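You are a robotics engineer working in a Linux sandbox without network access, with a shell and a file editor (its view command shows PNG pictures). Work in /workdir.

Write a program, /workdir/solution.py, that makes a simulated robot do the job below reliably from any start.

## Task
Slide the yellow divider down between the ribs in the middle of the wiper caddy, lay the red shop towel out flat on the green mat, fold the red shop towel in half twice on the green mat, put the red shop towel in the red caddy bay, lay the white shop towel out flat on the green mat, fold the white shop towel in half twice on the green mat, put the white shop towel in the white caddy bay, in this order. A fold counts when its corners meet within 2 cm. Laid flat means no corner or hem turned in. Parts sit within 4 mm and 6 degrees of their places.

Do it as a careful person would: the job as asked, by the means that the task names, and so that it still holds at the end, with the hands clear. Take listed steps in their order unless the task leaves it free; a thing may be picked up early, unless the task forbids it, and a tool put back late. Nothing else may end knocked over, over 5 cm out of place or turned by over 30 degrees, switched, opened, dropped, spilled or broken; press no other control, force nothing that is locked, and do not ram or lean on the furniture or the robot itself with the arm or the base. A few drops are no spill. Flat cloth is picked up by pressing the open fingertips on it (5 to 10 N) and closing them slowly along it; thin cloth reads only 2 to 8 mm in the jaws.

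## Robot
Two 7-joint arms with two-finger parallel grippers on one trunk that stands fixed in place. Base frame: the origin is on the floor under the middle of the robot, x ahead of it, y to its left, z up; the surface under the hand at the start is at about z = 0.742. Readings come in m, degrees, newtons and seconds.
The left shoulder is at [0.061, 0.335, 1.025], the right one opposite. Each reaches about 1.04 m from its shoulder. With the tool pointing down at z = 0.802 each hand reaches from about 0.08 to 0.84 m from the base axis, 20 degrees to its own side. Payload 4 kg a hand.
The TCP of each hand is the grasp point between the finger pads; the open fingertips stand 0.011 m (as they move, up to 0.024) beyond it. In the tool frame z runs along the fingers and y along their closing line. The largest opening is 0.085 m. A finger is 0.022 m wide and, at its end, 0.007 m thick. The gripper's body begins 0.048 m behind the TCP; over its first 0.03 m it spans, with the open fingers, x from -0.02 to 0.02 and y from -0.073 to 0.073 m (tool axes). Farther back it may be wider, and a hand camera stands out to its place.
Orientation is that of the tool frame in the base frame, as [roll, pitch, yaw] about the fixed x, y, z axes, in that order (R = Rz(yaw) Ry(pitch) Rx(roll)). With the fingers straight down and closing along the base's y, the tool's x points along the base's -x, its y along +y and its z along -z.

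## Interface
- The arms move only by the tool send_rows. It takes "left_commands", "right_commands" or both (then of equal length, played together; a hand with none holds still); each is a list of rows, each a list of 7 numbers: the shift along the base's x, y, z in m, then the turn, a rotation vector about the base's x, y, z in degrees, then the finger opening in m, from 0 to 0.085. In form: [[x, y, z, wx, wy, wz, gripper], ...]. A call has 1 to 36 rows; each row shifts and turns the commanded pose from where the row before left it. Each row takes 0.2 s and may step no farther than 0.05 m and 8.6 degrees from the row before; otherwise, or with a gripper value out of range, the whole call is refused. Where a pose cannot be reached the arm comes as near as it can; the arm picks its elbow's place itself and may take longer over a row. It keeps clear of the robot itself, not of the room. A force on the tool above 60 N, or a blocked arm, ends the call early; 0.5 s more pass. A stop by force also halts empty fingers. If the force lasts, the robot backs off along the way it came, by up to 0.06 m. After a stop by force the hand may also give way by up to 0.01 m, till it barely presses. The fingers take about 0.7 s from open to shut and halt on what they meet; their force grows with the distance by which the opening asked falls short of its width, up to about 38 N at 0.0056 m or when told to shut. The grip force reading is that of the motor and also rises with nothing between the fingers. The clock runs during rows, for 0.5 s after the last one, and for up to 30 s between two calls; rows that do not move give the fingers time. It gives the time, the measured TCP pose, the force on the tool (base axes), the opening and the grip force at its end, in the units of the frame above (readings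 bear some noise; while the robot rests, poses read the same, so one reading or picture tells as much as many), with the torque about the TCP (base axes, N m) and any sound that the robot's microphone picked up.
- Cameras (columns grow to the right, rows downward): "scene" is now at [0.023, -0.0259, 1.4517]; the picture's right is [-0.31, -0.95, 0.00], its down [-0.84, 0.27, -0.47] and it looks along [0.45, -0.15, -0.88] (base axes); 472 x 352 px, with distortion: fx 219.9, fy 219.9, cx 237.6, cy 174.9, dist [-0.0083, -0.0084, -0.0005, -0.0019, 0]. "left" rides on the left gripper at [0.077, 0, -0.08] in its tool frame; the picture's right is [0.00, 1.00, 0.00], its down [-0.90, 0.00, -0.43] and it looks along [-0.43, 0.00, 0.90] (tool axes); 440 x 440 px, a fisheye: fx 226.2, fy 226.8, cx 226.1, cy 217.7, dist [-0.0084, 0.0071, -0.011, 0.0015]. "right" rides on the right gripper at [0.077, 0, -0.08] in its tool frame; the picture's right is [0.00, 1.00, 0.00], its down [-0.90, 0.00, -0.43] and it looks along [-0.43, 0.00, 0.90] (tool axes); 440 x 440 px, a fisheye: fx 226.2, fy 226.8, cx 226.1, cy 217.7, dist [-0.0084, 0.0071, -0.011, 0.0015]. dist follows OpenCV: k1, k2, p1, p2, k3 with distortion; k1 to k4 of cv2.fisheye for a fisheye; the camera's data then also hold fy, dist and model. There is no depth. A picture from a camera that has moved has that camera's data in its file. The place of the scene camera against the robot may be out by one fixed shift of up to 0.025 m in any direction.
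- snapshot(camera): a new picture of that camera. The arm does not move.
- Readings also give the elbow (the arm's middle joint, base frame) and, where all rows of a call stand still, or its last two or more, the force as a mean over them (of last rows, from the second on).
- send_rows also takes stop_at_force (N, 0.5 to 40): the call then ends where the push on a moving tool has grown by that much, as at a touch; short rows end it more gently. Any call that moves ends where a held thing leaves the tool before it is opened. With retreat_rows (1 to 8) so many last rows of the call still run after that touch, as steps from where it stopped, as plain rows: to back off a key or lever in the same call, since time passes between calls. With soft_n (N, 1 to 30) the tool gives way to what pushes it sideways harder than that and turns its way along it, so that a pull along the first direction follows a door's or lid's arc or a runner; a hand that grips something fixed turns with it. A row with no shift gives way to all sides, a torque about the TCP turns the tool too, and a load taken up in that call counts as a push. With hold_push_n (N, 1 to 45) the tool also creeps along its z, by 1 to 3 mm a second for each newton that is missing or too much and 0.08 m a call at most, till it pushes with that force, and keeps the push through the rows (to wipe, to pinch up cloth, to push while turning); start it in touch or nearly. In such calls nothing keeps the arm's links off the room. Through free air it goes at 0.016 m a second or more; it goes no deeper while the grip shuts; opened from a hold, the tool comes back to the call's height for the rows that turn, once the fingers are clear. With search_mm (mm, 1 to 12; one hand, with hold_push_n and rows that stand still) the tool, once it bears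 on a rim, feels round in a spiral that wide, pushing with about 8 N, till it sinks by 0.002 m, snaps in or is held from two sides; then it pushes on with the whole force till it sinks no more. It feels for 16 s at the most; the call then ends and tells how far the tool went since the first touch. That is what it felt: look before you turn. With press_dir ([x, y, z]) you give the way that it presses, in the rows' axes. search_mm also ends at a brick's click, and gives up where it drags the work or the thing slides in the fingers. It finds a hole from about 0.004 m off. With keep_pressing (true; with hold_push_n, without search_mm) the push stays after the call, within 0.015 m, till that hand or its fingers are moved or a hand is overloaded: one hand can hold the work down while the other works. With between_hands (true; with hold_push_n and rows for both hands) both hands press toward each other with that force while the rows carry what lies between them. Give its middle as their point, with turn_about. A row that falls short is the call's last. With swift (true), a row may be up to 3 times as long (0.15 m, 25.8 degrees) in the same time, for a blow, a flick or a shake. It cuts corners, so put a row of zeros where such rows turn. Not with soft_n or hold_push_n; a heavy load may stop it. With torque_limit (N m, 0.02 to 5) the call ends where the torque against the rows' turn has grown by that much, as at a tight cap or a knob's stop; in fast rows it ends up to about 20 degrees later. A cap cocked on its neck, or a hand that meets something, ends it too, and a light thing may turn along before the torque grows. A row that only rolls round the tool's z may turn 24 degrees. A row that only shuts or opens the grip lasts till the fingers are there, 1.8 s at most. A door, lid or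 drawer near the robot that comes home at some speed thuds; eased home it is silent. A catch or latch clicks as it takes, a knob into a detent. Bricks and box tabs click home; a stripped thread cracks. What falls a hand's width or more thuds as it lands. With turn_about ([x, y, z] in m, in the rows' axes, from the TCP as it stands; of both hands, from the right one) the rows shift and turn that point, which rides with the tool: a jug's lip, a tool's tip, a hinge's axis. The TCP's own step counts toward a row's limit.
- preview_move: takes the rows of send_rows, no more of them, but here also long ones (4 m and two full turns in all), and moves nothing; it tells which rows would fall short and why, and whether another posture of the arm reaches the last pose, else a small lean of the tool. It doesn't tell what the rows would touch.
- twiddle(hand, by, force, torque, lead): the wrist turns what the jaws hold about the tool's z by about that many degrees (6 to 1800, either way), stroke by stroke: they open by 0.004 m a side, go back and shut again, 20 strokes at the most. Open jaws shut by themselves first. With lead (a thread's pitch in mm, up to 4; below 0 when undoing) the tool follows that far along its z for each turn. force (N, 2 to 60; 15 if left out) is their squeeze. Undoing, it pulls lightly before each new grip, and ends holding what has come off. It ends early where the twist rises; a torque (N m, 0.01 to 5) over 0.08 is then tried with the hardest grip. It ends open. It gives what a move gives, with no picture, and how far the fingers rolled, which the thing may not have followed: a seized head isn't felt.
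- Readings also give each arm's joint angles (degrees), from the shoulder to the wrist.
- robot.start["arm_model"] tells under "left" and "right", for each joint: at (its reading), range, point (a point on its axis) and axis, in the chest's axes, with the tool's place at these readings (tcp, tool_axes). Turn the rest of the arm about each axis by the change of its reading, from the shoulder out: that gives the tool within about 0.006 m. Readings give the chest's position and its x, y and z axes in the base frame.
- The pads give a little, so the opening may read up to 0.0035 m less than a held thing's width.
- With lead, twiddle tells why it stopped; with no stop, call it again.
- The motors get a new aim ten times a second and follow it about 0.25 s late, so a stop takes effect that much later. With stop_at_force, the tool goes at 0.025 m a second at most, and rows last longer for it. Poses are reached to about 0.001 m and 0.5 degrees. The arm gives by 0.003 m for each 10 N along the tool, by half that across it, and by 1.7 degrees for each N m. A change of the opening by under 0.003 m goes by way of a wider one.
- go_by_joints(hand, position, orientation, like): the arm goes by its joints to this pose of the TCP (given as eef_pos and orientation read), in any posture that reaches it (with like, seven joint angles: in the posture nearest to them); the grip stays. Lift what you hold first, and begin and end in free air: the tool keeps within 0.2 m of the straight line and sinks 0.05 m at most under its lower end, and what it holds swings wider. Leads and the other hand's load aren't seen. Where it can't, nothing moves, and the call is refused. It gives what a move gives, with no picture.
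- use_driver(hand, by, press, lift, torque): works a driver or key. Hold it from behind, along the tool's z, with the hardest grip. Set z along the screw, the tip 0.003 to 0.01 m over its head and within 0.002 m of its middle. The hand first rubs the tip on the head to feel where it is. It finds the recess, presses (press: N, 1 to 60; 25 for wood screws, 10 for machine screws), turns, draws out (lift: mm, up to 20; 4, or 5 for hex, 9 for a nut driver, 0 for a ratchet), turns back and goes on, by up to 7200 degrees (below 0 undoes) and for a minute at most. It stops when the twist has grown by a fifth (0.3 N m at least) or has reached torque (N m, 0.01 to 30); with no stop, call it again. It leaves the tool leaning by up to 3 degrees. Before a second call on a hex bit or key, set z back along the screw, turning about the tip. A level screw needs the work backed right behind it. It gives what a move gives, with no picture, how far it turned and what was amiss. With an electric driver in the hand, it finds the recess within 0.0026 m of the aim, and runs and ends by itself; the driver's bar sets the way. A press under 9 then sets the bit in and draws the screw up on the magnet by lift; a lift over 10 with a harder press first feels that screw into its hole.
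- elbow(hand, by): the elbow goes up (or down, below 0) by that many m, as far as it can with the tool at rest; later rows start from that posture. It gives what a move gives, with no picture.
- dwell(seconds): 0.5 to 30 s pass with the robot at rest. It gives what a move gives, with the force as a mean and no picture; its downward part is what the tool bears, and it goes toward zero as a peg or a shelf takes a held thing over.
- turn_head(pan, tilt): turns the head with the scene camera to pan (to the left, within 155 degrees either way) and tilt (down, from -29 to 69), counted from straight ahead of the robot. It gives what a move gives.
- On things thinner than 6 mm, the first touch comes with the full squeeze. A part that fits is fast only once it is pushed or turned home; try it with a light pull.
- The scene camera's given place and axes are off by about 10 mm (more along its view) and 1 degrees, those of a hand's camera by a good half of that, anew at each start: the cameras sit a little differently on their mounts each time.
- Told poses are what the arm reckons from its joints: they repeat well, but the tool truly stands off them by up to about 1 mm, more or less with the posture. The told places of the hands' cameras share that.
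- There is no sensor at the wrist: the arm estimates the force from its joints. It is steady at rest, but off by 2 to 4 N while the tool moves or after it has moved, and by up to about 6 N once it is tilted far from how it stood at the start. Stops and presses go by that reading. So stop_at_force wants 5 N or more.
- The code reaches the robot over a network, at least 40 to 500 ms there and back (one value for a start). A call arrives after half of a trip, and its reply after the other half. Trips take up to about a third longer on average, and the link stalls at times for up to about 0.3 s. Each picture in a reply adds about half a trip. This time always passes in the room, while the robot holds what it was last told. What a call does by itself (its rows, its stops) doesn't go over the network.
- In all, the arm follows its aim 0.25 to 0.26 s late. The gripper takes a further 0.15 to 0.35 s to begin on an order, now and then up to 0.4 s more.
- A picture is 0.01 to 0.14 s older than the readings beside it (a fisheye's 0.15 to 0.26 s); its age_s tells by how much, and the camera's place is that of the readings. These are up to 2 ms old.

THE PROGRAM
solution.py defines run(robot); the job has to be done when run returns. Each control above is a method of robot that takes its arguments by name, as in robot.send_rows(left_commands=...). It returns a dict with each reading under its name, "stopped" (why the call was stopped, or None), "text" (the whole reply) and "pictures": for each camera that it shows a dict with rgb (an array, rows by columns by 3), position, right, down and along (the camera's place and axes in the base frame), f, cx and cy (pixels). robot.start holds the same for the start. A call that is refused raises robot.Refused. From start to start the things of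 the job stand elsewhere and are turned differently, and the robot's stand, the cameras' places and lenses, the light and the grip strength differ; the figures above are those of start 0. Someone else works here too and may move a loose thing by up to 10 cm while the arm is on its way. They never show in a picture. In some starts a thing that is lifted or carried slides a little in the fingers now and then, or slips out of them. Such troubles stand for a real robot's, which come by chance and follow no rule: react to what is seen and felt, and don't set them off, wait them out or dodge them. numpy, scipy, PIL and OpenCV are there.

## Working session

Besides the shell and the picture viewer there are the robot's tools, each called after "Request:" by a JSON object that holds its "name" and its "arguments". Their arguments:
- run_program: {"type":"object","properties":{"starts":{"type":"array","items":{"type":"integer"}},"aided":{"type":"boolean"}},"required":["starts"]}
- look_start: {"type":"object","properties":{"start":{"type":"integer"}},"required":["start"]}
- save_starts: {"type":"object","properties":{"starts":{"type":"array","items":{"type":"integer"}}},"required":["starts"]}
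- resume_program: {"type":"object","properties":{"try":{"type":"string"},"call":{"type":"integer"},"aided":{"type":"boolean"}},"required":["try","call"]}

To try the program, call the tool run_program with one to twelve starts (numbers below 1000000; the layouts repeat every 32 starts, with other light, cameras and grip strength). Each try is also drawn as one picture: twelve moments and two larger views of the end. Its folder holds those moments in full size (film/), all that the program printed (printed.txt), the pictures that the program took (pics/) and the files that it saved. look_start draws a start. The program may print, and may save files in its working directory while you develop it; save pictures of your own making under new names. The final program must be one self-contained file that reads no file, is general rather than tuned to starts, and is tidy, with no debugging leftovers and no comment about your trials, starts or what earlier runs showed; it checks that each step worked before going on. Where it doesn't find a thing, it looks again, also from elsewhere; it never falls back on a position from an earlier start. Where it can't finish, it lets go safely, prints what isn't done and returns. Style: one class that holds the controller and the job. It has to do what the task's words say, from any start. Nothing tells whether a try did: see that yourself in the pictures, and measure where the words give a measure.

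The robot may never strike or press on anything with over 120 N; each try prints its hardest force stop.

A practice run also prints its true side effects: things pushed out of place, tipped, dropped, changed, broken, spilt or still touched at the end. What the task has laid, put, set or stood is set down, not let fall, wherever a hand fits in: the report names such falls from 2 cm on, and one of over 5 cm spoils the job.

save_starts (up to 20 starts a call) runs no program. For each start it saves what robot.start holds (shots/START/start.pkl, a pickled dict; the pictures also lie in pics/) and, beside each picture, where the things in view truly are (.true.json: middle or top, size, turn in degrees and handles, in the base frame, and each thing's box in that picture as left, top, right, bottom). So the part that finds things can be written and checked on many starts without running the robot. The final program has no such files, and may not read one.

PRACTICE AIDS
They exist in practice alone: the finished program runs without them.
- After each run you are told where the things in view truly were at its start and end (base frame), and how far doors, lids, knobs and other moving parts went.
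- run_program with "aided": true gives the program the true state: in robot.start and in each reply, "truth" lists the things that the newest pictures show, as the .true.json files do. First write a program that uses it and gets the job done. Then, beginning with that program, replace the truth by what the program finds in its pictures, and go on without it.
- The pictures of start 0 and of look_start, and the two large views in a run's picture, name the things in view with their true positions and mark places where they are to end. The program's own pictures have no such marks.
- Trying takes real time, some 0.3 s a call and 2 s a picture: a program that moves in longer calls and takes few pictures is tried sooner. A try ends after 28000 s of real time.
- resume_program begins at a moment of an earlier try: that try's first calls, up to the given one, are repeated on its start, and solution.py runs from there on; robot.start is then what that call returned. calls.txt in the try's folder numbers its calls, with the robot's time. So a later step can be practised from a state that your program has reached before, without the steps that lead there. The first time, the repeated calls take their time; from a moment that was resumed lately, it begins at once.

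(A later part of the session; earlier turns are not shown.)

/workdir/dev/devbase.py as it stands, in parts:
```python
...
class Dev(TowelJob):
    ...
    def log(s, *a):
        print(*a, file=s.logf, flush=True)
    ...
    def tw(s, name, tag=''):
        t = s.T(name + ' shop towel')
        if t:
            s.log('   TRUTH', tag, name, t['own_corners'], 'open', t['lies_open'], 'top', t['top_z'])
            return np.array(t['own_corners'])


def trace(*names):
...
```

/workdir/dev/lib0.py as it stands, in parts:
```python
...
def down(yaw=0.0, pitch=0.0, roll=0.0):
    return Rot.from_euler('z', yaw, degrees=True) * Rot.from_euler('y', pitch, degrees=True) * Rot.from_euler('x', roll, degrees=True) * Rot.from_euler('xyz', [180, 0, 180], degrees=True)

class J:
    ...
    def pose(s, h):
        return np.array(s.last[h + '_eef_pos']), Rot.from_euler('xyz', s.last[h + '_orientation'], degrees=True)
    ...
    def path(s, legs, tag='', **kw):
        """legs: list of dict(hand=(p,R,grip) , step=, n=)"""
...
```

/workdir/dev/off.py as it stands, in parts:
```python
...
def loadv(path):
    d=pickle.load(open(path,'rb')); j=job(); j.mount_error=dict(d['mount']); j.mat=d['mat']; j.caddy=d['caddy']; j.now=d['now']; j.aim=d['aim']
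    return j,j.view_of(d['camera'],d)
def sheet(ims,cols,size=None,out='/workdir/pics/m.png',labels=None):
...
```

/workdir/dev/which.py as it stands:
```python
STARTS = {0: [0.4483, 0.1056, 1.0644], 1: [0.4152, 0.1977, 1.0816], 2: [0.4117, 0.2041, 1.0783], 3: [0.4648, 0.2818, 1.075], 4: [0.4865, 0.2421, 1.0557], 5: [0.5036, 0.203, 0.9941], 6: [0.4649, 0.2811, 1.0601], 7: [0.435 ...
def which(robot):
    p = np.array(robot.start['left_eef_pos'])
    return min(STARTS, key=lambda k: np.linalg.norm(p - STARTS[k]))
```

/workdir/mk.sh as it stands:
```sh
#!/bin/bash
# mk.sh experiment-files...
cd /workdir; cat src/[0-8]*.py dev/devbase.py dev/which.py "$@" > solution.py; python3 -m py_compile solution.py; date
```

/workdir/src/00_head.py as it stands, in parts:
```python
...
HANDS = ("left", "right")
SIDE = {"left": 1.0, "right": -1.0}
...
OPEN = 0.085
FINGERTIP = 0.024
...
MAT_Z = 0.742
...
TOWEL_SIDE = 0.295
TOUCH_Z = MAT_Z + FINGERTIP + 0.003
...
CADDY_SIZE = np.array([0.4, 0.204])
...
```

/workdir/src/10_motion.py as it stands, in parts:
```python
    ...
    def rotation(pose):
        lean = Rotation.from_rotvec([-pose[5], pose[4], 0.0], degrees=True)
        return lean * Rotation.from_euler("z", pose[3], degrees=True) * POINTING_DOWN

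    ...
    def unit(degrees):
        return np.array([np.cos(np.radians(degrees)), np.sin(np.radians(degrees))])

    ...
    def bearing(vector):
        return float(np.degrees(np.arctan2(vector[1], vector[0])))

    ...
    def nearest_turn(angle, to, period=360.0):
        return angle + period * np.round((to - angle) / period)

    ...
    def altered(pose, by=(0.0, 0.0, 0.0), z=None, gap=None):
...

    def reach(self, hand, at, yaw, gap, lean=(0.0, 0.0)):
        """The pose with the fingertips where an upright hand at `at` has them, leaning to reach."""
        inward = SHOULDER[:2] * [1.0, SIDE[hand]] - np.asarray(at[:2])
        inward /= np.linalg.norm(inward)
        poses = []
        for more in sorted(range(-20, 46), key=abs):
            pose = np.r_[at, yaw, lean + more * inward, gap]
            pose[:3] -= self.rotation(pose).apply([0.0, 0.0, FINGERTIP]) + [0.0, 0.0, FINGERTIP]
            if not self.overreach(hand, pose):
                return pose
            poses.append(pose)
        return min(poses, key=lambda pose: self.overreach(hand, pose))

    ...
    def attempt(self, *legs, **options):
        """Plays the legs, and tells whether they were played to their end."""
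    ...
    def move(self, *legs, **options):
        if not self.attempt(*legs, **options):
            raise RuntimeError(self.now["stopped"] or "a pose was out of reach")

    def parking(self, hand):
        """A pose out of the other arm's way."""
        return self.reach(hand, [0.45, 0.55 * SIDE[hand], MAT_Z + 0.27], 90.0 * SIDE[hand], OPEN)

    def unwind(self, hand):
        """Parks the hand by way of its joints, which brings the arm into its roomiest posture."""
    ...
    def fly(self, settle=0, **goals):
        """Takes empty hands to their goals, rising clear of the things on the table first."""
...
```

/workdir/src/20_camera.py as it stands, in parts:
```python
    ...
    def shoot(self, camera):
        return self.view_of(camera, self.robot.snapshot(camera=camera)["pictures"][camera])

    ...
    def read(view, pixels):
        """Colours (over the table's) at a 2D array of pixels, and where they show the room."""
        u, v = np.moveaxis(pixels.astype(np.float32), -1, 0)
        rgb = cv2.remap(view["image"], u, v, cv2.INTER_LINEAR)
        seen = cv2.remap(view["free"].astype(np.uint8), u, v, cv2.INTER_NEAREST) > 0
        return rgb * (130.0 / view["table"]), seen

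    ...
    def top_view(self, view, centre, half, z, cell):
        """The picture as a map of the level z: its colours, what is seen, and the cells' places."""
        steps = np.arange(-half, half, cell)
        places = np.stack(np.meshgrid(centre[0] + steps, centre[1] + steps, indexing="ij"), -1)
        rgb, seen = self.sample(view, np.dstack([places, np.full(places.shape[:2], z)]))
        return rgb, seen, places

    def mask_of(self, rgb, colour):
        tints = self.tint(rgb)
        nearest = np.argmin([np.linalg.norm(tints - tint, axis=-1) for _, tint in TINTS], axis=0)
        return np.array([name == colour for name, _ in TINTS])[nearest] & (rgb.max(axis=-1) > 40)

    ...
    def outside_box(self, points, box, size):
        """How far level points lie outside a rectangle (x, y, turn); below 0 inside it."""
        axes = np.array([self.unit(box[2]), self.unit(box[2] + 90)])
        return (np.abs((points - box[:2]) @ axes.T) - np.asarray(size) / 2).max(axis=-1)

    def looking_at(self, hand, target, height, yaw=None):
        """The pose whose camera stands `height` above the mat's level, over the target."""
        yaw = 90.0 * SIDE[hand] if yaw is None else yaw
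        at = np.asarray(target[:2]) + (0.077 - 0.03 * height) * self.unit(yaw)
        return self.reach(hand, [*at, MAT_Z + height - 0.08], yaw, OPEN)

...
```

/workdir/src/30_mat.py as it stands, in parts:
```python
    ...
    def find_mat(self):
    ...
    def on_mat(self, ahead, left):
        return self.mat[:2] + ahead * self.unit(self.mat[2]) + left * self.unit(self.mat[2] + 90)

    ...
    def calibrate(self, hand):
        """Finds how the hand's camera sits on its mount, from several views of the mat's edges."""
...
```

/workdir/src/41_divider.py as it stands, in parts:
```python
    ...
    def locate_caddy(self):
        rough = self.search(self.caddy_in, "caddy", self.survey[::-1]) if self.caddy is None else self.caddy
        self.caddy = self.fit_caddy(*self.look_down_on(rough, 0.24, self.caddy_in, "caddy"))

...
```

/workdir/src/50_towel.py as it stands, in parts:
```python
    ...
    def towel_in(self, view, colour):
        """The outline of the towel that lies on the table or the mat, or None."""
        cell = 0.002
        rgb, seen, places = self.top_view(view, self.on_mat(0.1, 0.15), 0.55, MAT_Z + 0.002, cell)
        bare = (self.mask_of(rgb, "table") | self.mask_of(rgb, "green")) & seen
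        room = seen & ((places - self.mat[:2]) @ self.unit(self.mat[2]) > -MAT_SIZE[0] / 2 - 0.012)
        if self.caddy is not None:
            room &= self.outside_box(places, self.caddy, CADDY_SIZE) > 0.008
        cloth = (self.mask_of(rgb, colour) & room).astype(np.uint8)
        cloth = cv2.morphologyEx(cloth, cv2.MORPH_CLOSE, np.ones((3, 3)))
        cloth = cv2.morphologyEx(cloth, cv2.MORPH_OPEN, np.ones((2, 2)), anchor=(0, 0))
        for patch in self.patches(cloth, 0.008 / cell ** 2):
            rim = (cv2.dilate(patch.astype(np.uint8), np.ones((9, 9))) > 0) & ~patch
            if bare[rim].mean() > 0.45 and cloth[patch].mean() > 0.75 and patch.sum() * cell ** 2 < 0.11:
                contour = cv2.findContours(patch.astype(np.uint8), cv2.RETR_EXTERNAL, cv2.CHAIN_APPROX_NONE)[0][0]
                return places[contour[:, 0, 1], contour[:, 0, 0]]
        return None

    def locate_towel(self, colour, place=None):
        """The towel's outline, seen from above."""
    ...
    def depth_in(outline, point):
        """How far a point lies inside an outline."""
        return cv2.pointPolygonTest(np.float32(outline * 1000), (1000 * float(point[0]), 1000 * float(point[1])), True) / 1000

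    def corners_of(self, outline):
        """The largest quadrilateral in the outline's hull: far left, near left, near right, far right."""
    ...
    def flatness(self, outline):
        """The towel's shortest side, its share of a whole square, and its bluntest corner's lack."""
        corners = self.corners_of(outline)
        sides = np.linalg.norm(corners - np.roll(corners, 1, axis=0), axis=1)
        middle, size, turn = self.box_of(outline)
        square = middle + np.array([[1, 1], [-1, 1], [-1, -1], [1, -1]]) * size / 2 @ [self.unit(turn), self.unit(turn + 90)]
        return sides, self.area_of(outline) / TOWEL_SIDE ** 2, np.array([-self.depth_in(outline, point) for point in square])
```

```bash
cd /workdir && python3 - <<'E'
s=open('src/50_towel.py').read()
s=s.replace('''            room &= self.outside_box(places, self.caddy, CADDY_SIZE) > 0.008
''','''            away = self.unit(self.nearest_turn(self.caddy[2] + 90, self.bearing(self.caddy[:2] - self.mat[:2]), 180))
            room &= self.outside_box(places - 0.15 * away, self.caddy, CADDY_SIZE + 0.3) > 0.006
''')
open('src/50_towel.py','w').write(s)
E
cat > src/60_spread.py <<'E'

    # ------------------------------------------------------------------ pinching cloth

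    def bite(self, outline, corner, outward, inward, width=0.036):
        """Where the jaws' middle goes to have `width` of cloth between them at a corner. They close
        along `outward`, one finger beyond the hem; `inward` leads from the corner along that hem."""
        offsets = np.arange(0.05, -0.12, -0.002)
        for aside in np.arange(0.008, 0.06, 0.003):
            on = np.array([self.depth_in(outline, corner + aside * inward + k * outward) > 0 for k in offsets])
            hem = int(np.argmax(on))
            if on[hem:hem + int(width / 0.002) + 5].all():
                return corner + (aside + 0.004) * inward + (offsets[hem] - width + PINCH_GAP / 2) * outward
        return corner + 0.02 * (inward - outward)

    def still_there(self, hand, colour, outline):
        """Whether the hand's camera sees the towel where its outline was."""
        rgb, seen, places = self.top_view(self.shoot(hand), self.aim[hand], 0.09, MAT_Z + 0.006, 0.004)
        depth = np.apply_along_axis(lambda point: self.depth_in(outline, point), 2, places)
        bare = (self.mask_of(rgb, "table") | self.mask_of(rgb, "green"))[seen & (depth > 0.008)]
        cloth = self.mask_of(rgb, colour)[seen & (depth < -0.015) & (depth > -0.03)]
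        return bare.sum() <= 0.1 * bare.size and cloth.sum() <= 0.35 * cloth.size

    def pinch(self, colour, outline, grasps, push=7.0):
        """Presses the open fingertips of one or both hands on the cloth and draws them together."""
        goals = {hand: self.altered(grasps[hand], by=[0.0, 0.0, 0.07]) if hand in grasps else self.parking(hand)
                 for hand in HANDS}
        self.fly(settle=1, **goals)
        if not self.still_there(next(iter(grasps)), colour, outline):
            raise RuntimeError(f"the {colour} towel was not where it had been seen")
        self.move({**{hand: self.altered(pose, by=[0.0, 0.0, 0.012]) for hand, pose in grasps.items()}, "step": 0.02},
                  {**grasps, "step": 0.006})
        self.attempt({**grasps, "rows": 2},
                     {**{hand: self.altered(pose, gap=0.0) for hand, pose in grasps.items()}, "rows": 6, "ramp": True},
                     hold_push_n=push)
        for hand in grasps:
            self.aim[hand][6] = 0.0
        if min(map(self.gap, grasps)) < 0.001:
            raise RuntimeError(f"a pinch on the {colour} towel caught nothing")

    def carry(self, *legs, **options):
        """Moves with cloth in the jaws, and goes on after a stop as long as the cloth is still there."""
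        hands = [hand for hand in HANDS if any(hand in leg for leg in legs)]
        if not self.attempt(*legs, **options) or min(map(self.gap, hands)) < 0.0008:
            raise RuntimeError(self.now["stopped"] or "the cloth could not be carried there")

    # ------------------------------------------------------------------ spreading

    def towel_place(self):
        """Where on the mat a flat towel is best in reach of both hands."""
        ahead = np.clip(0.55 - self.mat[0], -0.012, 0.012)
        return self.on_mat(ahead, np.clip(-self.mat[1], 0.0, 0.025))

    def drag(self, colour, outline):
        """Draws the towel across the mat by one corner, which pulls its far hem out straight."""
        hand = "left" if outline[:, 1].mean() > self.mat[1] - 0.03 else "right"
        lead, ahead = -SIDE[hand] * self.unit(self.mat[2] + 90), self.unit(self.mat[2])
        corner = max(self.corners_of(outline), key=lambda point: point @ (ahead + lead))
        outward = corner - outline.mean(axis=0)
        outward = self.unit(self.bearing(outward / np.linalg.norm(outward) + 0.7 * lead))
        across = self.unit(self.nearest_turn(self.bearing(outward) + 90, self.bearing(-ahead), 180))
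        yaw = self.nearest_turn(self.bearing(outward) + 90, 80 * SIDE[hand], 180)
        at = self.bite(outline, corner, outward, across, width=0.04)
        self.pinch(colour, outline, {hand: self.reach(hand, [*at, TOUCH_Z], yaw, PINCH_GAP)})
        hem = self.towel_place() + 0.1 * ahead
        way = [[*at, TOUCH_Z + 0.05], [*(hem - 0.2 * lead), TOUCH_Z + 0.09],
               [*(hem + 0.06 * lead), TOUCH_Z + 0.05], [*(hem + 0.125 * lead), TOUCH_Z + 0.006]]
        self.carry(*({hand: self.reach(hand, point, yaw, 0.0), "step": 0.035} for point in way))
        self.move({hand: self.altered(self.aim[hand], gap=PINCH_GAP), "rows": 3})

    def pair_at(self, ahead, height, spacing, gap=0.0, lean=0.0):
        """Both hands side by side, `ahead` of the middle of the towel's place and this high over it."""
        middle = self.towel_place() + ahead * self.unit(self.mat[2])
        return {hand: self.reach(hand, [*(middle + SIDE[hand] * spacing / 2 * self.unit(self.mat[2] + 90)),
                                        TOUCH_Z + height], self.mat[2] + 90 * SIDE[hand], gap,
                                 lean * self.unit(self.mat[2])) for hand in HANDS}

    def hem_grasps(self, outline, way):
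        """The pinches at both corners of the far hem (way 1) or the near one (way -1)."""
        ends = self.corners_of(outline)[[0, 3] if way > 0 else [1, 2]]
        along = self.bearing(ends[0] - ends[1])
        outward = way * self.unit(along - 90)
        return {hand: self.reach(hand, [*self.bite(outline, end, outward, -SIDE[hand] * self.unit(along)), TOUCH_Z],
                                 along - 90 + 90 * SIDE[hand], PINCH_GAP) for hand, end in zip(HANDS, ends)}

    def hang_and_lay(self, colour, outline, way, grasps):
        """Lifts the towel by two corners till it hangs free, draws it taut and lays it down."""
        spacing = np.linalg.norm(grasps["left"][:2] - grasps["right"][:2])
        self.pinch(colour, outline, grasps)
        self.carry({**{hand: self.altered(self.aim[hand], by=[0.0, 0.0, 0.03]) for hand in HANDS}, "step": 0.015},
                   self.pair_at(0.0, 0.2, spacing - 0.012), self.pair_at(-0.18 * way, 0.31, spacing - 0.012), {"rows": 2})
        self.attempt({**self.pair_at(-0.18 * way, 0.31, TOWEL_SIDE - 0.02), "step": 0.003}, stop_at_force=7)
        spacing = np.linalg.norm(self.aim["left"][:2] - self.aim["right"][:2]) - 0.01
        self.carry({**self.pair_at(-0.18 * way, 0.285, spacing), "step": 0.02},
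                   {**self.pair_at(0.05 * way, 0.045, spacing), "step": 0.03},
                   {**self.pair_at(0.095 * way, 0.012, spacing), "step": 0.02},
                   {**self.pair_at(0.118 * way, 0.002, spacing), "step": 0.015})
        self.let_go(way, spacing)

    def let_go(self, way, spacing):
        self.move({**self.pair_at(0.125 * way, 0.003, spacing, PINCH_GAP), "rows": 3, "ramp": True},
                  {**self.pair_at(0.135 * way, 0.03, spacing, PINCH_GAP), "step": 0.015})
E
sed -i 's/^TOUCH_Z = .*/&\nPINCH_GAP = 0.045/' src/00_head.py
cat > dev/e8.py <<'E'


trace('still_there', 'flatness')
def run(robot):
    j = Dev(robot)
    k = which(robot)
    colour = ('red', 'white')[k % 2]
    try:
        j.find_mat()
        for h in HANDS: j.unwind(h)
        for h in HANDS:
            j.calibrate(h); j.log('cal', h, j.mount_error[h], j.mat)
        j.locate_caddy()
        o = j.locate_towel(colour); j.tw(colour, 'start')
        j.drag(colour, o)
        for way in (1, -1, 1):
            o = j.locate_towel(colour, j.towel_place()); j.tw(colour); j.flatness(o)
            g = j.hem_grasps(o, way)
            j.log('grasps', g)
            j.hang_and_lay(colour, o, way, g)
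        o = j.locate_towel(colour, j.towel_place()); j.tw(colour); j.flatness(o)
        j.log('DONE')
    except Exception:
        j.log(traceback.format_exc())
E
./mk.sh dev/e8.py
```

```text
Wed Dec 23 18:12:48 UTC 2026
```

Request:
{"name": "run_program", "arguments": {"starts": [0,3,6,8,21,23], "aided": true}}

```text
start 0: the program ran to its end; ended at 83 s after 34 calls; force stops 0; side effects: shop wiper is still touched; picture: runs/012_start0/film.png
truly, at the start (base frame, m): yellow divider middle [0.709, -0.208, 0.774], turned -84.0 degrees; red shop towel middle [0.43, 0.181, 0.754], its own corners [[0.352, 0.239, 0.746], [0.381, 0.156, 0.766], [0.532, 0.128, 0.741], [0.481, 0.27, 0.741]], 28% lying open; green mat top [0.483, -0.14, 0.742], turned -90.0 degrees; red caddy bay top [0.62, -0.475, 0.744], turned -90.0 degrees; white shop towel middle [0.657, 0.178, 0.751], its own corners [[0.567, 0.087, 0.741], [0.718, 0.078, 0.741], [0.767, 0.245, 0.741], [0.629, 0.257, 0.759]], 33% lying open; white caddy bay top [0.42, -0.475, 0.744], turned -90.0 degrees; wiper caddy middle [0.52, -0.475, 0.762], turned -90.0 degrees; divider rest middle [0.709, -0.208, 0.751], turned -84.0 degrees
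truly, at the end (base frame, m): yellow divider middle [0.709, -0.208, 0.774], turned -84.0 degrees; red shop towel middle [0.551, -0.104, 0.75], its own corners [[0.547, 0.031, 0.75], [0.508, -0.112, 0.747], [0.6, -0.268, 0.744], [0.634, 0.009, 0.742]], 54% lying open; green mat top [0.483, -0.14, 0.742], turned -90.0 degrees; red caddy bay top [0.62, -0.475, 0.744], turned -90.0 degrees; white shop towel middle [0.656, 0.171, 0.75], its own corners [[0.583, 0.061, 0.741], [0.718, 0.078, 0.741], [0.766, 0.245, 0.741], [0.62, 0.253, 0.76]], 36% lying open; white caddy bay top [0.42, -0.475, 0.744], turned -90.0 degrees; divider rest middle [0.709, -0.208, 0.751], turned -84.0 degrees; wiper caddy middle [0.52, -0.475, 0.762], turned -90.0 degrees

start 3: the program ran to its end; ended at 66 s after 27 calls; force stops 0; side effects: none; picture: runs/012_start3/film.png
truly, at the start (base frame, m): yellow divider middle [0.84, -0.081, 0.774], turned -69.0 degrees; red shop towel middle [0.538, 0.328, 0.754], its own corners [[0.468, 0.396, 0.746], [0.486, 0.31, 0.767], [0.632, 0.263, 0.741], [0.599, 0.41, 0.741]], 27% lying open; green mat top [0.583, -0.04, 0.742], turned -90.0 degrees; red caddy bay top [0.72, -0.375, 0.744], turned -90.0 degrees; white shop towel middle [0.779, 0.315, 0.751], its own corners [[0.72, 0.202, 0.741], [0.866, 0.238, 0.741], [0.857, 0.402, 0.741], [0.728, 0.383, 0.76]], 33% lying open; white caddy bay top [0.52, -0.375, 0.744], turned -90.0 degrees; wiper caddy middle [0.62, -0.375, 0.762], turned -90.0 degrees
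truly, at the end (base frame, m): yellow divider middle [0.84, -0.081, 0.774], turned -69.0 degrees; red shop towel middle [0.538, 0.328, 0.754], its own corners [[0.468, 0.396, 0.746], [0.486, 0.31, 0.767], [0.632, 0.263, 0.741], [0.599, 0.41, 0.741]], 27% lying open; green mat top [0.583, -0.04, 0.742], turned -90.0 degrees; red caddy bay top [0.72, -0.375, 0.744], turned -90.0 degrees; white shop towel middle [0.779, 0.315, 0.751], its own corners [[0.72, 0.202, 0.741], [0.866, 0.238, 0.741], [0.857, 0.402, 0.741], [0.728, 0.383, 0.76]], 33% lying open; white caddy bay top [0.52, -0.375, 0.744], turned -90.0 degrees; wiper caddy middle [0.62, -0.375, 0.762], turned -90.0 degrees

start 6: the program ran to its end; ended at 100 s after 35 calls; force stops 0; side effects: shop wiper is still touched; picture: runs/012_start6/film.png
truly, at the start (base frame, m): yellow divider middle [0.821, -0.046, 0.774], turned -90.0 degrees; red shop towel middle [0.474, 0.388, 0.754], its own corners [[0.406, 0.459, 0.746], [0.421, 0.371, 0.767], [0.564, 0.318, 0.741], [0.539, 0.466, 0.741]], 28% lying open; green mat top [0.582, 0.01, 0.742], turned -90.0 degrees; red caddy bay top [0.72, -0.325, 0.744], turned -90.0 degrees; white shop towel middle [0.75, 0.337, 0.751], its own corners [[0.651, 0.256, 0.742], [0.799, 0.232, 0.741], [0.852, 0.384, 0.741], [0.729, 0.419, 0.759]], 33% lying open; white caddy bay top [0.52, -0.325, 0.744], turned -90.0 degrees
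truly, at the end (base frame, m): yellow divider middle [0.821, -0.046, 0.774], turned -90.0 degrees; red shop towel middle [0.625, 0.016, 0.757], its own corners [[0.52, 0.186, 0.743], [0.581, -0.005, 0.745], [0.688, -0.124, 0.812], [0.744, 0.115, 0.744]], 64% lying open; green mat top [0.582, 0.01, 0.742], turned -90.0 degrees; red caddy bay top [0.72, -0.325, 0.744], turned -90.0 degrees; white shop towel middle [0.749, 0.332, 0.751], its own corners [[0.706, 0.212, 0.742], [0.799, 0.232, 0.741], [0.852, 0.384, 0.741], [0.713, 0.398, 0.758]], 37% lying open; white caddy bay top [0.52, -0.325, 0.744], turned -90.0 degrees; divider rest middle [0.821, -0.046, 0.751], turned -90.0 degrees; wiper caddy middle [0.62, -0.325, 0.762], turned -90.0 degrees

start 8: the program ran to its end; ended at 78 s after 36 calls; force stops 0; side effects: shop wiper is still touched; picture: runs/012_start8/film.png
truly, at the start (base frame, m): yellow divider middle [0.854, -0.209, 0.774], turned -92.0 degrees; red shop towel middle [0.518, 0.114, 0.754], its own corners [[0.467, 0.198, 0.747], [0.463, 0.11, 0.767], [0.59, 0.025, 0.741], [0.598, 0.176, 0.741]], 28% lying open; green mat top [0.583, -0.19, 0.742], turned -90.0 degrees; red caddy bay top [0.72, -0.525, 0.744], turned -90.0 degrees; white shop towel middle [0.782, 0.15, 0.751], its own corners [[0.675, 0.08, 0.741], [0.819, 0.039, 0.741], [0.889, 0.185, 0.741], [0.771, 0.233, 0.76]], 33% lying open; white caddy bay top [0.52, -0.525, 0.744], turned -90.0 degrees; wiper caddy middle [0.62, -0.525, 0.762], turned -90.0 degrees; divider rest middle [0.854, -0.209, 0.751], turned -92.0 degrees
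truly, at the end (base frame, m): yellow divider middle [0.854, -0.209, 0.774], turned -92.0 degrees; red shop towel middle [0.635, -0.165, 0.75], its own corners [[0.578, -0.03, 0.765], [0.548, -0.228, 0.745], [0.715, -0.316, 0.742], [0.768, -0.046, 0.752]], 61% lying open; green mat top [0.583, -0.19, 0.742], turned -90.0 degrees; red caddy bay top [0.72, -0.525, 0.744], turned -90.0 degrees; white shop towel middle [0.781, 0.145, 0.751], its own corners [[0.723, 0.029, 0.743], [0.819, 0.039, 0.741], [0.889, 0.185, 0.741], [0.764, 0.224, 0.76]], 37% lying open; white caddy bay top [0.52, -0.525, 0.744], turned -90.0 degrees; divider rest middle [0.854, -0.209, 0.751], turned -92.0 degrees; wiper caddy middle [0.62, -0.525, 0.762], turned -90.0 degrees

start 21: the program ran to its end; ended at 61 s after 27 calls; force stops 0; side effects: none; picture: runs/012_start21/film.png
truly, at the start (base frame, m): yellow divider middle [0.859, -0.176, 0.774], turned -70.0 degrees; red shop towel middle [0.545, 0.285, 0.754], its own corners [[0.467, 0.346, 0.747], [0.496, 0.262, 0.766], [0.645, 0.229, 0.741], [0.597, 0.372, 0.741]], 27% lying open; green mat top [0.583, -0.09, 0.742], turned -90.0 degrees; red caddy bay top [0.72, -0.425, 0.744], turned -90.0 degrees; white shop towel middle [0.793, 0.301, 0.751], its own corners [[0.719, 0.197, 0.741], [0.869, 0.212, 0.741], [0.881, 0.373, 0.741], [0.754, 0.377, 0.758]], 33% lying open; white caddy bay top [0.52, -0.425, 0.744], turned -90.0 degrees; wiper caddy middle [0.62, -0.425, 0.762], turned -90.0 degrees
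truly, at the end (base frame, m): yellow divider middle [0.859, -0.176, 0.774], turned -70.0 degrees; red shop towel middle [0.545, 0.285, 0.754], its own corners [[0.467, 0.346, 0.747], [0.496, 0.262, 0.766], [0.645, 0.229, 0.741], [0.597, 0.372, 0.741]], 27% lying open; green mat top [0.583, -0.09, 0.742], turned -90.0 degrees; red caddy bay top [0.72, -0.425, 0.744], turned -90.0 degrees; white shop towel middle [0.793, 0.301, 0.751], its own corners [[0.719, 0.197, 0.741], [0.869, 0.212, 0.741], [0.881, 0.373, 0.741], [0.754, 0.377, 0.758]], 33% lying open; white caddy bay top [0.52, -0.425, 0.744], turned -90.0 degrees; wiper caddy middle [0.62, -0.425, 0.762], turned -90.0 degrees

start 23: the program ran to its end; ended at 60 s after 27 calls; force stops 0; side effects: none; picture: runs/012_start23/film.png
truly, at the start (base frame, m): yellow divider middle [0.757, -0.262, 0.774], turned -88.0 degrees; red shop towel middle [0.445, 0.104, 0.754], its own corners [[0.377, 0.175, 0.748], [0.392, 0.089, 0.767], [0.535, 0.034, 0.741], [0.509, 0.183, 0.741]], 27% lying open; green mat top [0.483, -0.19, 0.742], turned -90.0 degrees; red caddy bay top [0.62, -0.525, 0.744], turned -90.0 degrees; white shop towel middle [0.675, 0.201, 0.751], its own corners [[0.592, 0.104, 0.741], [0.742, 0.106, 0.741], [0.775, 0.268, 0.741], [0.641, 0.278, 0.76]], 33% lying open; white caddy bay top [0.42, -0.525, 0.744], turned -90.0 degrees; wiper caddy middle [0.52, -0.525, 0.762], turned -90.0 degrees; divider rest middle [0.757, -0.262, 0.751], turned -88.0 degrees
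truly, at the end (base frame, m): yellow divider middle [0.757, -0.262, 0.774], turned -88.0 degrees; red shop towel middle [0.445, 0.104, 0.754], its own corners [[0.377, 0.175, 0.748], [0.392, 0.089, 0.767], [0.535, 0.034, 0.741], [0.509, 0.183, 0.741]], 27% lying open; green mat top [0.483, -0.19, 0.742], turned -90.0 degrees; red caddy bay top [0.62, -0.525, 0.744], turned -90.0 degrees; white shop towel middle [0.675, 0.201, 0.751], its own corners [[0.592, 0.104, 0.741], [0.742, 0.106, 0.741], [0.775, 0.268, 0.741], [0.641, 0.278, 0.76]], 33% lying open; white caddy bay top [0.42, -0.525, 0.744], turned -90.0 degrees; wiper caddy middle [0.52, -0.525, 0.762], turned -90.0 degrees
```

```bash
cd /workdir && cat > lg.sh <<'E'
#!/bin/bash
# lg.sh run n starts... : the last n log lines without traceback
r=$1; n=$2; shift; shift
for s in "$@"; do echo "== $s"; grep -v -e '^    [^ ]' -e '^      ' -e '^  File' -e Traceback -e '^$' -e 'fly<look' -e 'shoot' runs/${r}_start$s/log.txt | sed -e 's/the commanded pose.*//' -e 's/ j7=[-0-9]*//g' | tail -n $n | cut -c1-${W:-300}; done
E
chmod +x lg.sh; ./lg.sh 012 7 0 6 8;  ./lg.sh 012 3 3 21 23
cat > /tmp/a.py <<'E'
import sys; sys.path.insert(0,'/workdir/dev')
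from off import *
ims=[];lab=[]
for s in (3,21,23,0,6,8):
    for f in sorted(glob.glob(f'/workdir/runs/012_start{s}/v*.pkl'))[-2:]:
        j,v=loadv(f); ims.append(v['rgb']); lab.append(f[-36:-4])
sheet(ims,4,330,labels=lab)
E
python3 /tmp/a.py
```

```text
== 0
   >> flatness(<(394, 2)>) = ([0.2732 0.2068 0.1712 0.1341], 0.4971, [0.0158 0.0767 0.0811 0.0081])
grasps {'left': array([ 0.6276, -0.0029,  0.769 , 84.5398,  0.    ,  0.    ,  0.045 ]), 'right': array([  0.5999,  -0.2506,   0.769 , -95.4602,   0.    ,   0.    ,   0.045 ])}
[31] t=71.7 fly<pinch | l17 [0.6278, -0.0033, 0.8393] F=[-0.8, -1.1, 0.9] gap=44.8 g=0.1 | r17 [0.6005, -0.2498, 0.8411] F=[-1.3, 0.2, 0.4] gap=45.1 g=0.1
   >> still_there(left, red, <(394, 2)>) = True
[33] t=74.0 pinch<hang_and_lay | l7 [0.628, -0.0028, 0.7697] F=[-0.2, -1.2, 0.9] gap=44.8 g=0.0 | r7 [0.5999, -0.251, 0.769] F=[1.2, 0.8, 0.6] gap=45.1 g=0.0
[34] t=83.0 pinch<hang_and_lay | l8 [0.6297, -0.004, 0.7676] F=[1.5, 0.2, 7.2] gap=0.0 g=29.7 | r8 [0.6014, -0.2502, 0.7671] F=[-0.1, 1.2, 6.5] gap=2.1 g=37.6
RuntimeError: a pinch on the red towel caught nothing
== 6
grasps {'left': array([ 0.7046,  0.1401,  0.769 , 90.4035,  0.    ,  0.    ,  0.045 ]), 'right': array([  0.7124,  -0.1199,   0.769 , -89.5965,   0.    ,   0.    ,   0.045 ])}
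[31] t=85.8 fly<pinch | l15 [0.7053, 0.1397, 0.8378] F=[-0.3, -0.8, -0.1] gap=44.9 g=0.1 | r15 [0.7117, -0.1202, 0.8393] F=[-0.5, 0.7, 0.6] gap=45.2 g=0.0
   >> still_there(left, red, <(463, 2)>) = True
[33] t=88.3 pinch<hang_and_lay | l6 [0.7052, 0.1396, 0.7677] F=[1.4, -0.1, 0.8] gap=44.9 g=0.1 | r6 [0.7117, -0.1209, 0.7692] F=[0.6, 0.1, 1.0] gap=45.2 g=0.1
[34] t=98.1 pinch<hang_and_lay | l8 [0.7073, 0.1392, 0.7693] F=[0.1, 1.0, 7.0] gap=7.4 g=4.8 | r8 [0.713, -0.1194, 0.7672] F=[-1.2, -1.5, 6.9] gap=9.0 g=5.1
[35] t=100.0 carry<hang_and_lay | l15 [0.6716, 0.1383, 0.8175] F=[-0.6, -0.2, -6.9] gap=0.0 g=14.8 | r15 [0.6753, -0.1211, 0.8106] F=[-1.3, 0.2, -6.5] gap=2.0 g=18.5 !! stopped in row 6 (left hand): the held thing left the tool; 
RuntimeError: stopped in row 6 (left hand): the held thing left the tool; 
== 8
   >> flatness(<(430, 2)>) = ([0.2754 0.182  0.1923 0.1852], 0.5529, [0.0028 0.0361 0.0939 0.026 ])
grasps {'left': array([ 0.7217, -0.0495,  0.7686, 84.1652, -8.6745,  4.9752,  0.045 ]), 'right': array([  0.7038,  -0.3021,   0.769 , -95.8348,   0.    ,   0.    ,   0.045 ])}
[33] t=70.5 fly<pinch | l18 [0.7215, -0.0494, 0.8389] F=[0.2, -0.8, -0.3] gap=45.1 g=0.1 | r18 [0.7043, -0.302, 0.8396] F=[0.4, 0.4, -0.8] gap=45.1 g=0.1
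   >> still_there(left, red, <(430, 2)>) = True
[35] t=72.5 pinch<hang_and_lay | l6 [0.7219, -0.0494, 0.7695] F=[1.2, -1.9, -1.7] gap=45.1 g=0.1 | r6 [0.7032, -0.302, 0.7696] F=[0.3, 1.5, 1.3] gap=45.1 g=0.1
[36] t=77.7 pinch<hang_and_lay | l8 [0.7239, -0.0512, 0.7673] F=[-1.6, -1.1, 7.6] gap=0.0 g=20.6 | r8 [0.7047, -0.3015, 0.7674] F=[-0.9, 0.8, 6.8] gap=1.9 g=18.2
RuntimeError: a pinch on the red towel caught nothing
== 3
[25] t=60.0 unwind<fly | l0 [0.45, 0.5497, 1.0118] F=[0.3, 0.4, 0.3] gap=85.3 g=0.0
[26] t=61.2 unwind<fly | r0 [0.4496, -0.5501, 1.0121] F=[1.3, 0.2, 0.9] gap=85.3 g=0.0
RuntimeError: a pose was out of reach
== 21
[25] t=55.4 unwind<fly | l0 [0.4497, 0.5507, 1.0124] F=[0.6, -0.2, -0.8] gap=85.2 g=0.3
[26] t=56.6 unwind<fly | r0 [0.4504, -0.5497, 1.0119] F=[0.8, -0.6, 0.0] gap=85.2 g=0.0
RuntimeError: a pose was out of reach
== 23
[25] t=53.0 unwind<fly | l0 [0.4498, 0.5502, 1.0126] F=[0.6, 0.3, 0.4] gap=85.3 g=0.2
[26] t=55.0 unwind<fly | r0 [0.4502, -0.55, 1.0114] F=[0.2, 0.7, -1.2] gap=85.3 g=0.0
RuntimeError: a pose was out of reach
```

View /workdir/pics/m.png

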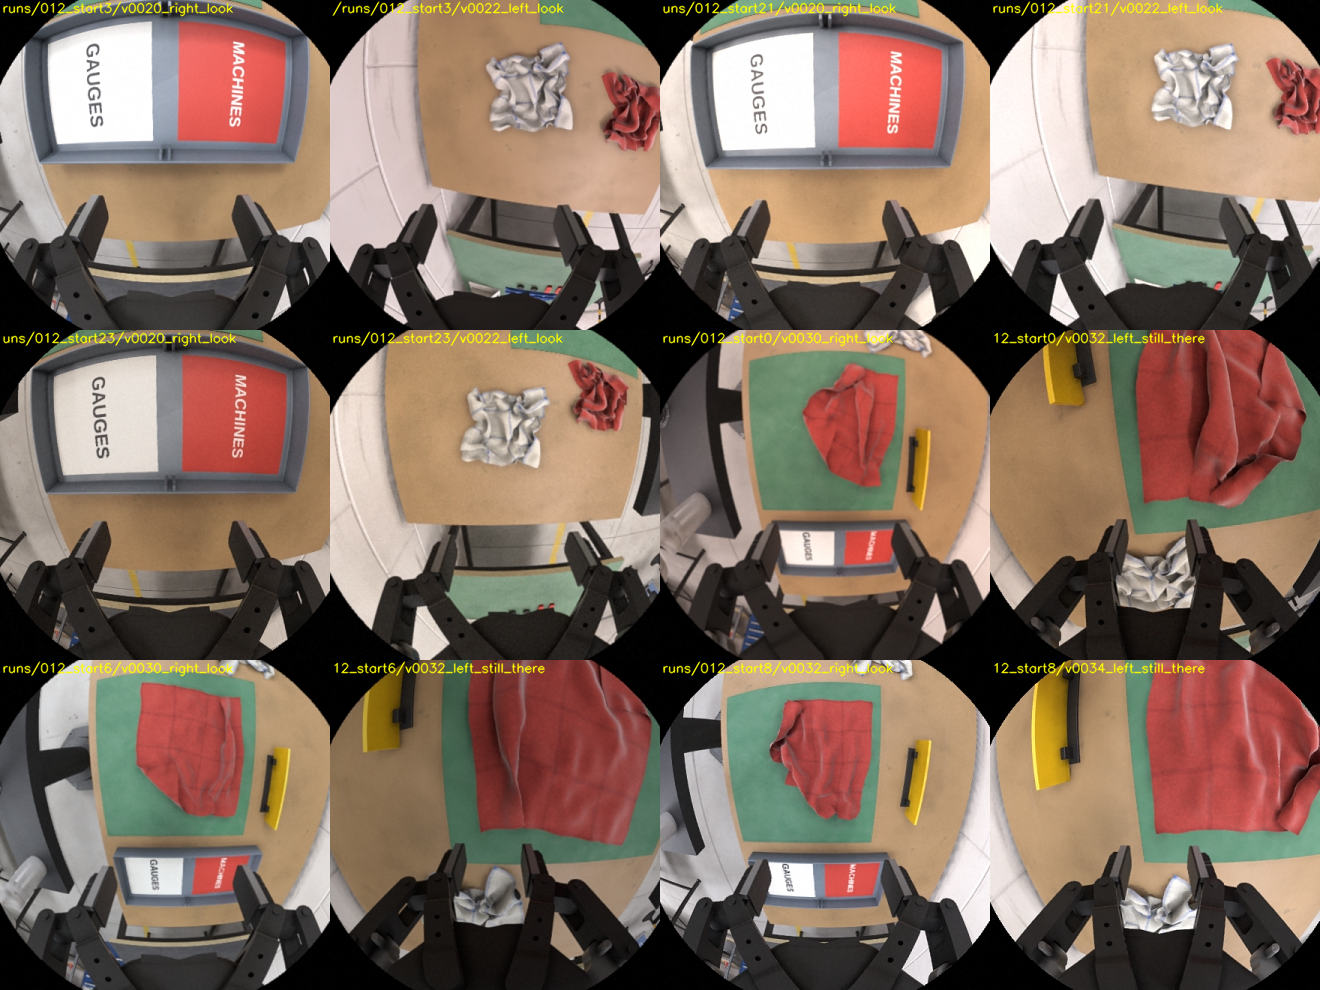

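```bash
cd /workdir && grep -h "out of reach" runs/012_start{3,21,23}/log.txt | cut -c1-420 | head -4; grep -h -e TRUTH -e drag runs/012_start{0,6,8}/log.txt | cut -c1-170
```

```text
[23] t=54.2 fly<look | l11 [0.8334, 0.3861, 1.0386] F=[-0.3, -0.5, 0.9] gap=85.3 g=0.0 j7=94 | r11 [0.4509, -0.5499, 1.0123] F=[0.2, -1.7, 0.7] gap=85.3 g=0.0 j7=118 !! left hand out of reach, approached as far as the arm can: row 2 (row 2: joint 4 at its end (1 is at the shoulder); short by 0.022 m and 1.0 degrees)
[27] t=65.5 fly<look | l18 [0.8806, 0.4474, 1.0254] F=[-0.9, 0.1, 0.7] gap=85.3 g=0.1 j7=99 | r18 [0.4497, -0.5498, 1.0122] F=[1.5, -0.1, 0.1] gap=85.3 g=0.1 j7=119 !! left hand out of reach, approached as far as the arm can: row 11 (row 11: joint 4 at its end (1 is at the shoulder); short by 0.043 m and 2.0 degrees)
    raise RuntimeError(self.now["stopped"] or "a pose was out of reach")
RuntimeError: a pose was out of reach
   TRUTH start red [[0.352, 0.239, 0.746], [0.381, 0.156, 0.766], [0.532, 0.128, 0.741], [0.481, 0.27, 0.741]] open 0.28 top 0.783
[25] t=46.8 pinch<drag | l6 [0.5075, 0.1303, 0.7699] F=[-0.6, -0.8, 1.4] gap=45.1 g=0.1 j7=104
[26] t=56.1 pinch<drag | l8 [0.5084, 0.1304, 0.7656] F=[0.7, -0.3, 6.5] gap=2.8 g=4.5 j7=104
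[27] t=59.9 carry<drag | l16 [0.5921, -0.2331, 0.773] F=[0.9, 0.2, 1.7] gap=2.1 g=37.6 j7=93
[28] t=61.8 drag<run | l3 [0.5921, -0.2328, 0.7733] F=[0.5, -0.1, 0.5] gap=44.8 g=0.1 j7=93
   TRUTH  red [[0.541, 0.028, 0.746], [0.508, -0.108, 0.747], [0.601, -0.264, 0.747], [0.645, 0.011, 0.748]] open 0.53 top 0.784
   TRUTH start red [[0.406, 0.459, 0.746], [0.421, 0.371, 0.767], [0.564, 0.318, 0.741], [0.539, 0.466, 0.741]] open 0.28 top 0.783
[25] t=66.1 pinch<drag | l6 [0.5311, 0.3169, 0.7689] F=[0.9, 1.5, 2.2] gap=45.2 g=0.2 j7=138
[26] t=69.4 pinch<drag | l8 [0.534, 0.3185, 0.7664] F=[-2.2, 1.2, 6.4] gap=9.7 g=23.0 j7=138
[27] t=74.0 carry<drag | l19 [0.6687, -0.1129, 0.7741] F=[0.9, 0.6, 3.2] gap=2.3 g=6.6 j7=114
[28] t=76.0 drag<run | l3 [0.6683, -0.113, 0.7741] F=[0.2, 0.7, 2.5] gap=44.9 g=0.1 j7=114
   TRUTH  red [[0.507, 0.183, 0.743], [0.578, -0.004, 0.748], [0.729, -0.131, 0.743], [0.723, 0.158, 0.746]] open 0.73 top 0.771
   TRUTH start red [[0.467, 0.198, 0.747], [0.463, 0.11, 0.767], [0.59, 0.025, 0.741], [0.598, 0.176, 0.741]] open 0.28 top 0.783
[25] t=47.7 pinch<drag | l6 [0.5652, 0.0344, 0.7689] F=[0.2, -0.8, 0.5] gap=45.1 g=0.2 j7=108
[26] t=51.4 pinch<drag | l8 [0.5672, 0.0341, 0.7654] F=[0.5, 1.2, 8.5] gap=2.6 g=24.4 j7=108
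[27] t=55.4 carry<drag | l17 [0.6623, -0.2816, 0.7689] F=[-0.2, -0.3, 0.0] gap=2.6 g=23.7 j7=103
[28] t=58.1 drag<run | l3 [0.6628, -0.2813, 0.7708] F=[0.0, -0.8, 1.0] gap=46.4 g=0.1 j7=103
   TRUTH  red [[0.564, -0.037, 0.763], [0.548, -0.229, 0.745], [0.718, -0.316, 0.743], [0.742, -0.037, 0.752]] open 0.58 top 0.789
```

```bash
cd /workdir && python3 - <<'E'
s=open('src/10_motion.py').read()
s=s.replace('''    def reach(self, hand, at, yaw, gap, lean=(0.0, 0.0)):
        """The pose with the fingertips where an upright hand at `at` has them, leaning to reach."""
''','''    def reach(self, hand, at, yaw, gap, lean=(0.0, 0.0), pivot=FINGERTIP):
        """An upright hand at `at`, leaned as far as it takes about a point `pivot` below its TCP."""
''').replace("pose[:3] -= self.rotation(pose).apply([0.0, 0.0, FINGERTIP]) + [0.0, 0.0, FINGERTIP]","pose[:3] -= self.rotation(pose).apply([0.0, 0.0, pivot]) + [0.0, 0.0, pivot]")
open('src/10_motion.py','w').write(s)
s=open('src/20_camera.py').read()
s=s.replace("return self.reach(hand, [*at, MAT_Z + height - 0.08], yaw, OPEN)","return self.reach(hand, [*at, MAT_Z + height - 0.08], yaw, OPEN, pivot=height - 0.08)")
open('src/20_camera.py','w').write(s)
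s=open('src/60_spread.py').read()
a=s.index('    def bite'); b=s.index('    def still_there')
s=s[:a]+'''    def bite(self, outline, corner, outward, inward, gap=PINCH_GAP, inset=0.005):
        """Where the jaws' middle goes at a corner, with the outer finger `inset` inside the hem. The
        jaws close along `outward`, and `inward` leads from the corner along that hem."""
        offsets = np.arange(0.05, -0.13, -0.002)
        for aside in np.arange(0.008, 0.06, 0.003):
            on = np.array([self.depth_in(outline, corner + aside * inward + k * outward) > 0 for k in offsets])
            hem = int(np.argmax(on))
            if on[hem:hem + int((gap + inset) / 0.002) + 3].all():
                return corner + (aside + 0.004) * inward + (offsets[hem] - inset - gap / 2) * outward
        return corner + 0.025 * (inward - outward)

'''+s[b:]
a=s.index('        self.attempt({**grasps, "rows": 2},'); b=s.index('        if min(map(self.gap, grasps))')
s=s[:a]+'''        self.squeeze(grasps, push)
'''+s[b:]
s=s.replace('''    def carry(''','''    def squeeze(self, grasps, push):
        narrow = {hand: self.altered(pose, by=[0.0, 0.0, -0.002], gap=0.012) for hand, pose in grasps.items()}
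        shut = {hand: self.altered(pose, gap=0.0) for hand, pose in narrow.items()}
        steps = int((max(pose[6] for pose in grasps.values()) - 0.012) / 0.0035)
        self.attempt({**grasps, "rows": 4}, {**narrow, "rows": steps, "ramp": True}, {**shut, "rows": 3},
                     hold_push_n=push)
        for hand in grasps:
            self.aim[hand][6] = 0.0
        for _ in range(2):
            if min(self.now[hand + "_grasp_force"] for hand in grasps) < 12:
                self.attempt({**{hand: self.aim[hand] for hand in grasps}, "rows": 4})

    def carry(''')
s=s.replace("at = self.bite(outline, corner, outward, across, width=0.04)","at = self.bite(outline, corner, outward, across)")
s=s.replace('''        hem = self.towel_place() + 0.1 * ahead
        way = [[*at, TOUCH_Z + 0.05], [*(hem - 0.2 * lead), TOUCH_Z + 0.09],
               [*(hem + 0.06 * lead), TOUCH_Z + 0.05], [*(hem + 0.125 * lead), TOUCH_Z + 0.006]]
''','''        hem = self.towel_place() + 0.075 * ahead
        entry = hem - 0.12 * lead + min((at - hem) @ ahead, 0.0) * ahead
        way = [[*at, TOUCH_Z + 0.05], [*entry, TOUCH_Z + 0.09],
               [*(hem + 0.06 * lead), TOUCH_Z + 0.05], [*(hem + 0.115 * lead), TOUCH_Z + 0.006]]
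''')
s=s.replace("self.pair_at(-0.18 * way, 0.31,","self.pair_at(-0.18 * way, 0.3,").replace("-0.18 * way, 0.285","-0.18 * way, 0.27")
s=s.replace("0.05 * way, 0.045","0.035 * way, 0.045").replace("0.095 * way, 0.012","0.08 * way, 0.012").replace("0.118 * way, 0.002","0.103 * way, 0.002")
s=s.replace("0.125 * way, 0.003","0.12 * way, 0.002").replace("0.135 * way, 0.03","0.125 * way, 0.03")
open('src/60_spread.py','w').write(s)
E
cat > dev/e8.py <<'E'


trace('flatness')
def run(robot):
    j = Dev(robot)
    k = which(robot)
    colour = ('red', 'white')[k % 2]
    try:
        j.find_mat()
        for h in HANDS: j.unwind(h)
        for h in HANDS:
            j.calibrate(h); j.log('cal', h, j.mount_error[h], j.mat)
        j.locate_caddy()
        o = j.locate_towel(colour); j.tw(colour, 'start')
        j.drag(colour, o)
        ways = [1, -1, 1]
        for n in range(6):
            o = j.locate_towel(colour, j.towel_place()); j.tw(colour); j.flatness(o)
            if not ways: break
            try:
                g = j.hem_grasps(o, ways[0])
                j.hang_and_lay(colour, o, ways[0], g); ways.pop(0)
            except RuntimeError as e:
                j.log('ERR', e)
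                j.attempt({h: j.altered(j.aim[h], z=min(j.aim[h][2], TOUCH_Z + 0.03)) for h in HANDS}, {h: j.altered(j.aim[h], z=min(j.aim[h][2], TOUCH_Z + 0.03), gap=0.05) for h in HANDS})
        j.log('DONE')
    except Exception:
        j.log(traceback.format_exc())
E
./mk.sh dev/e8.py
```

```text
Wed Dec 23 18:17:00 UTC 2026
```

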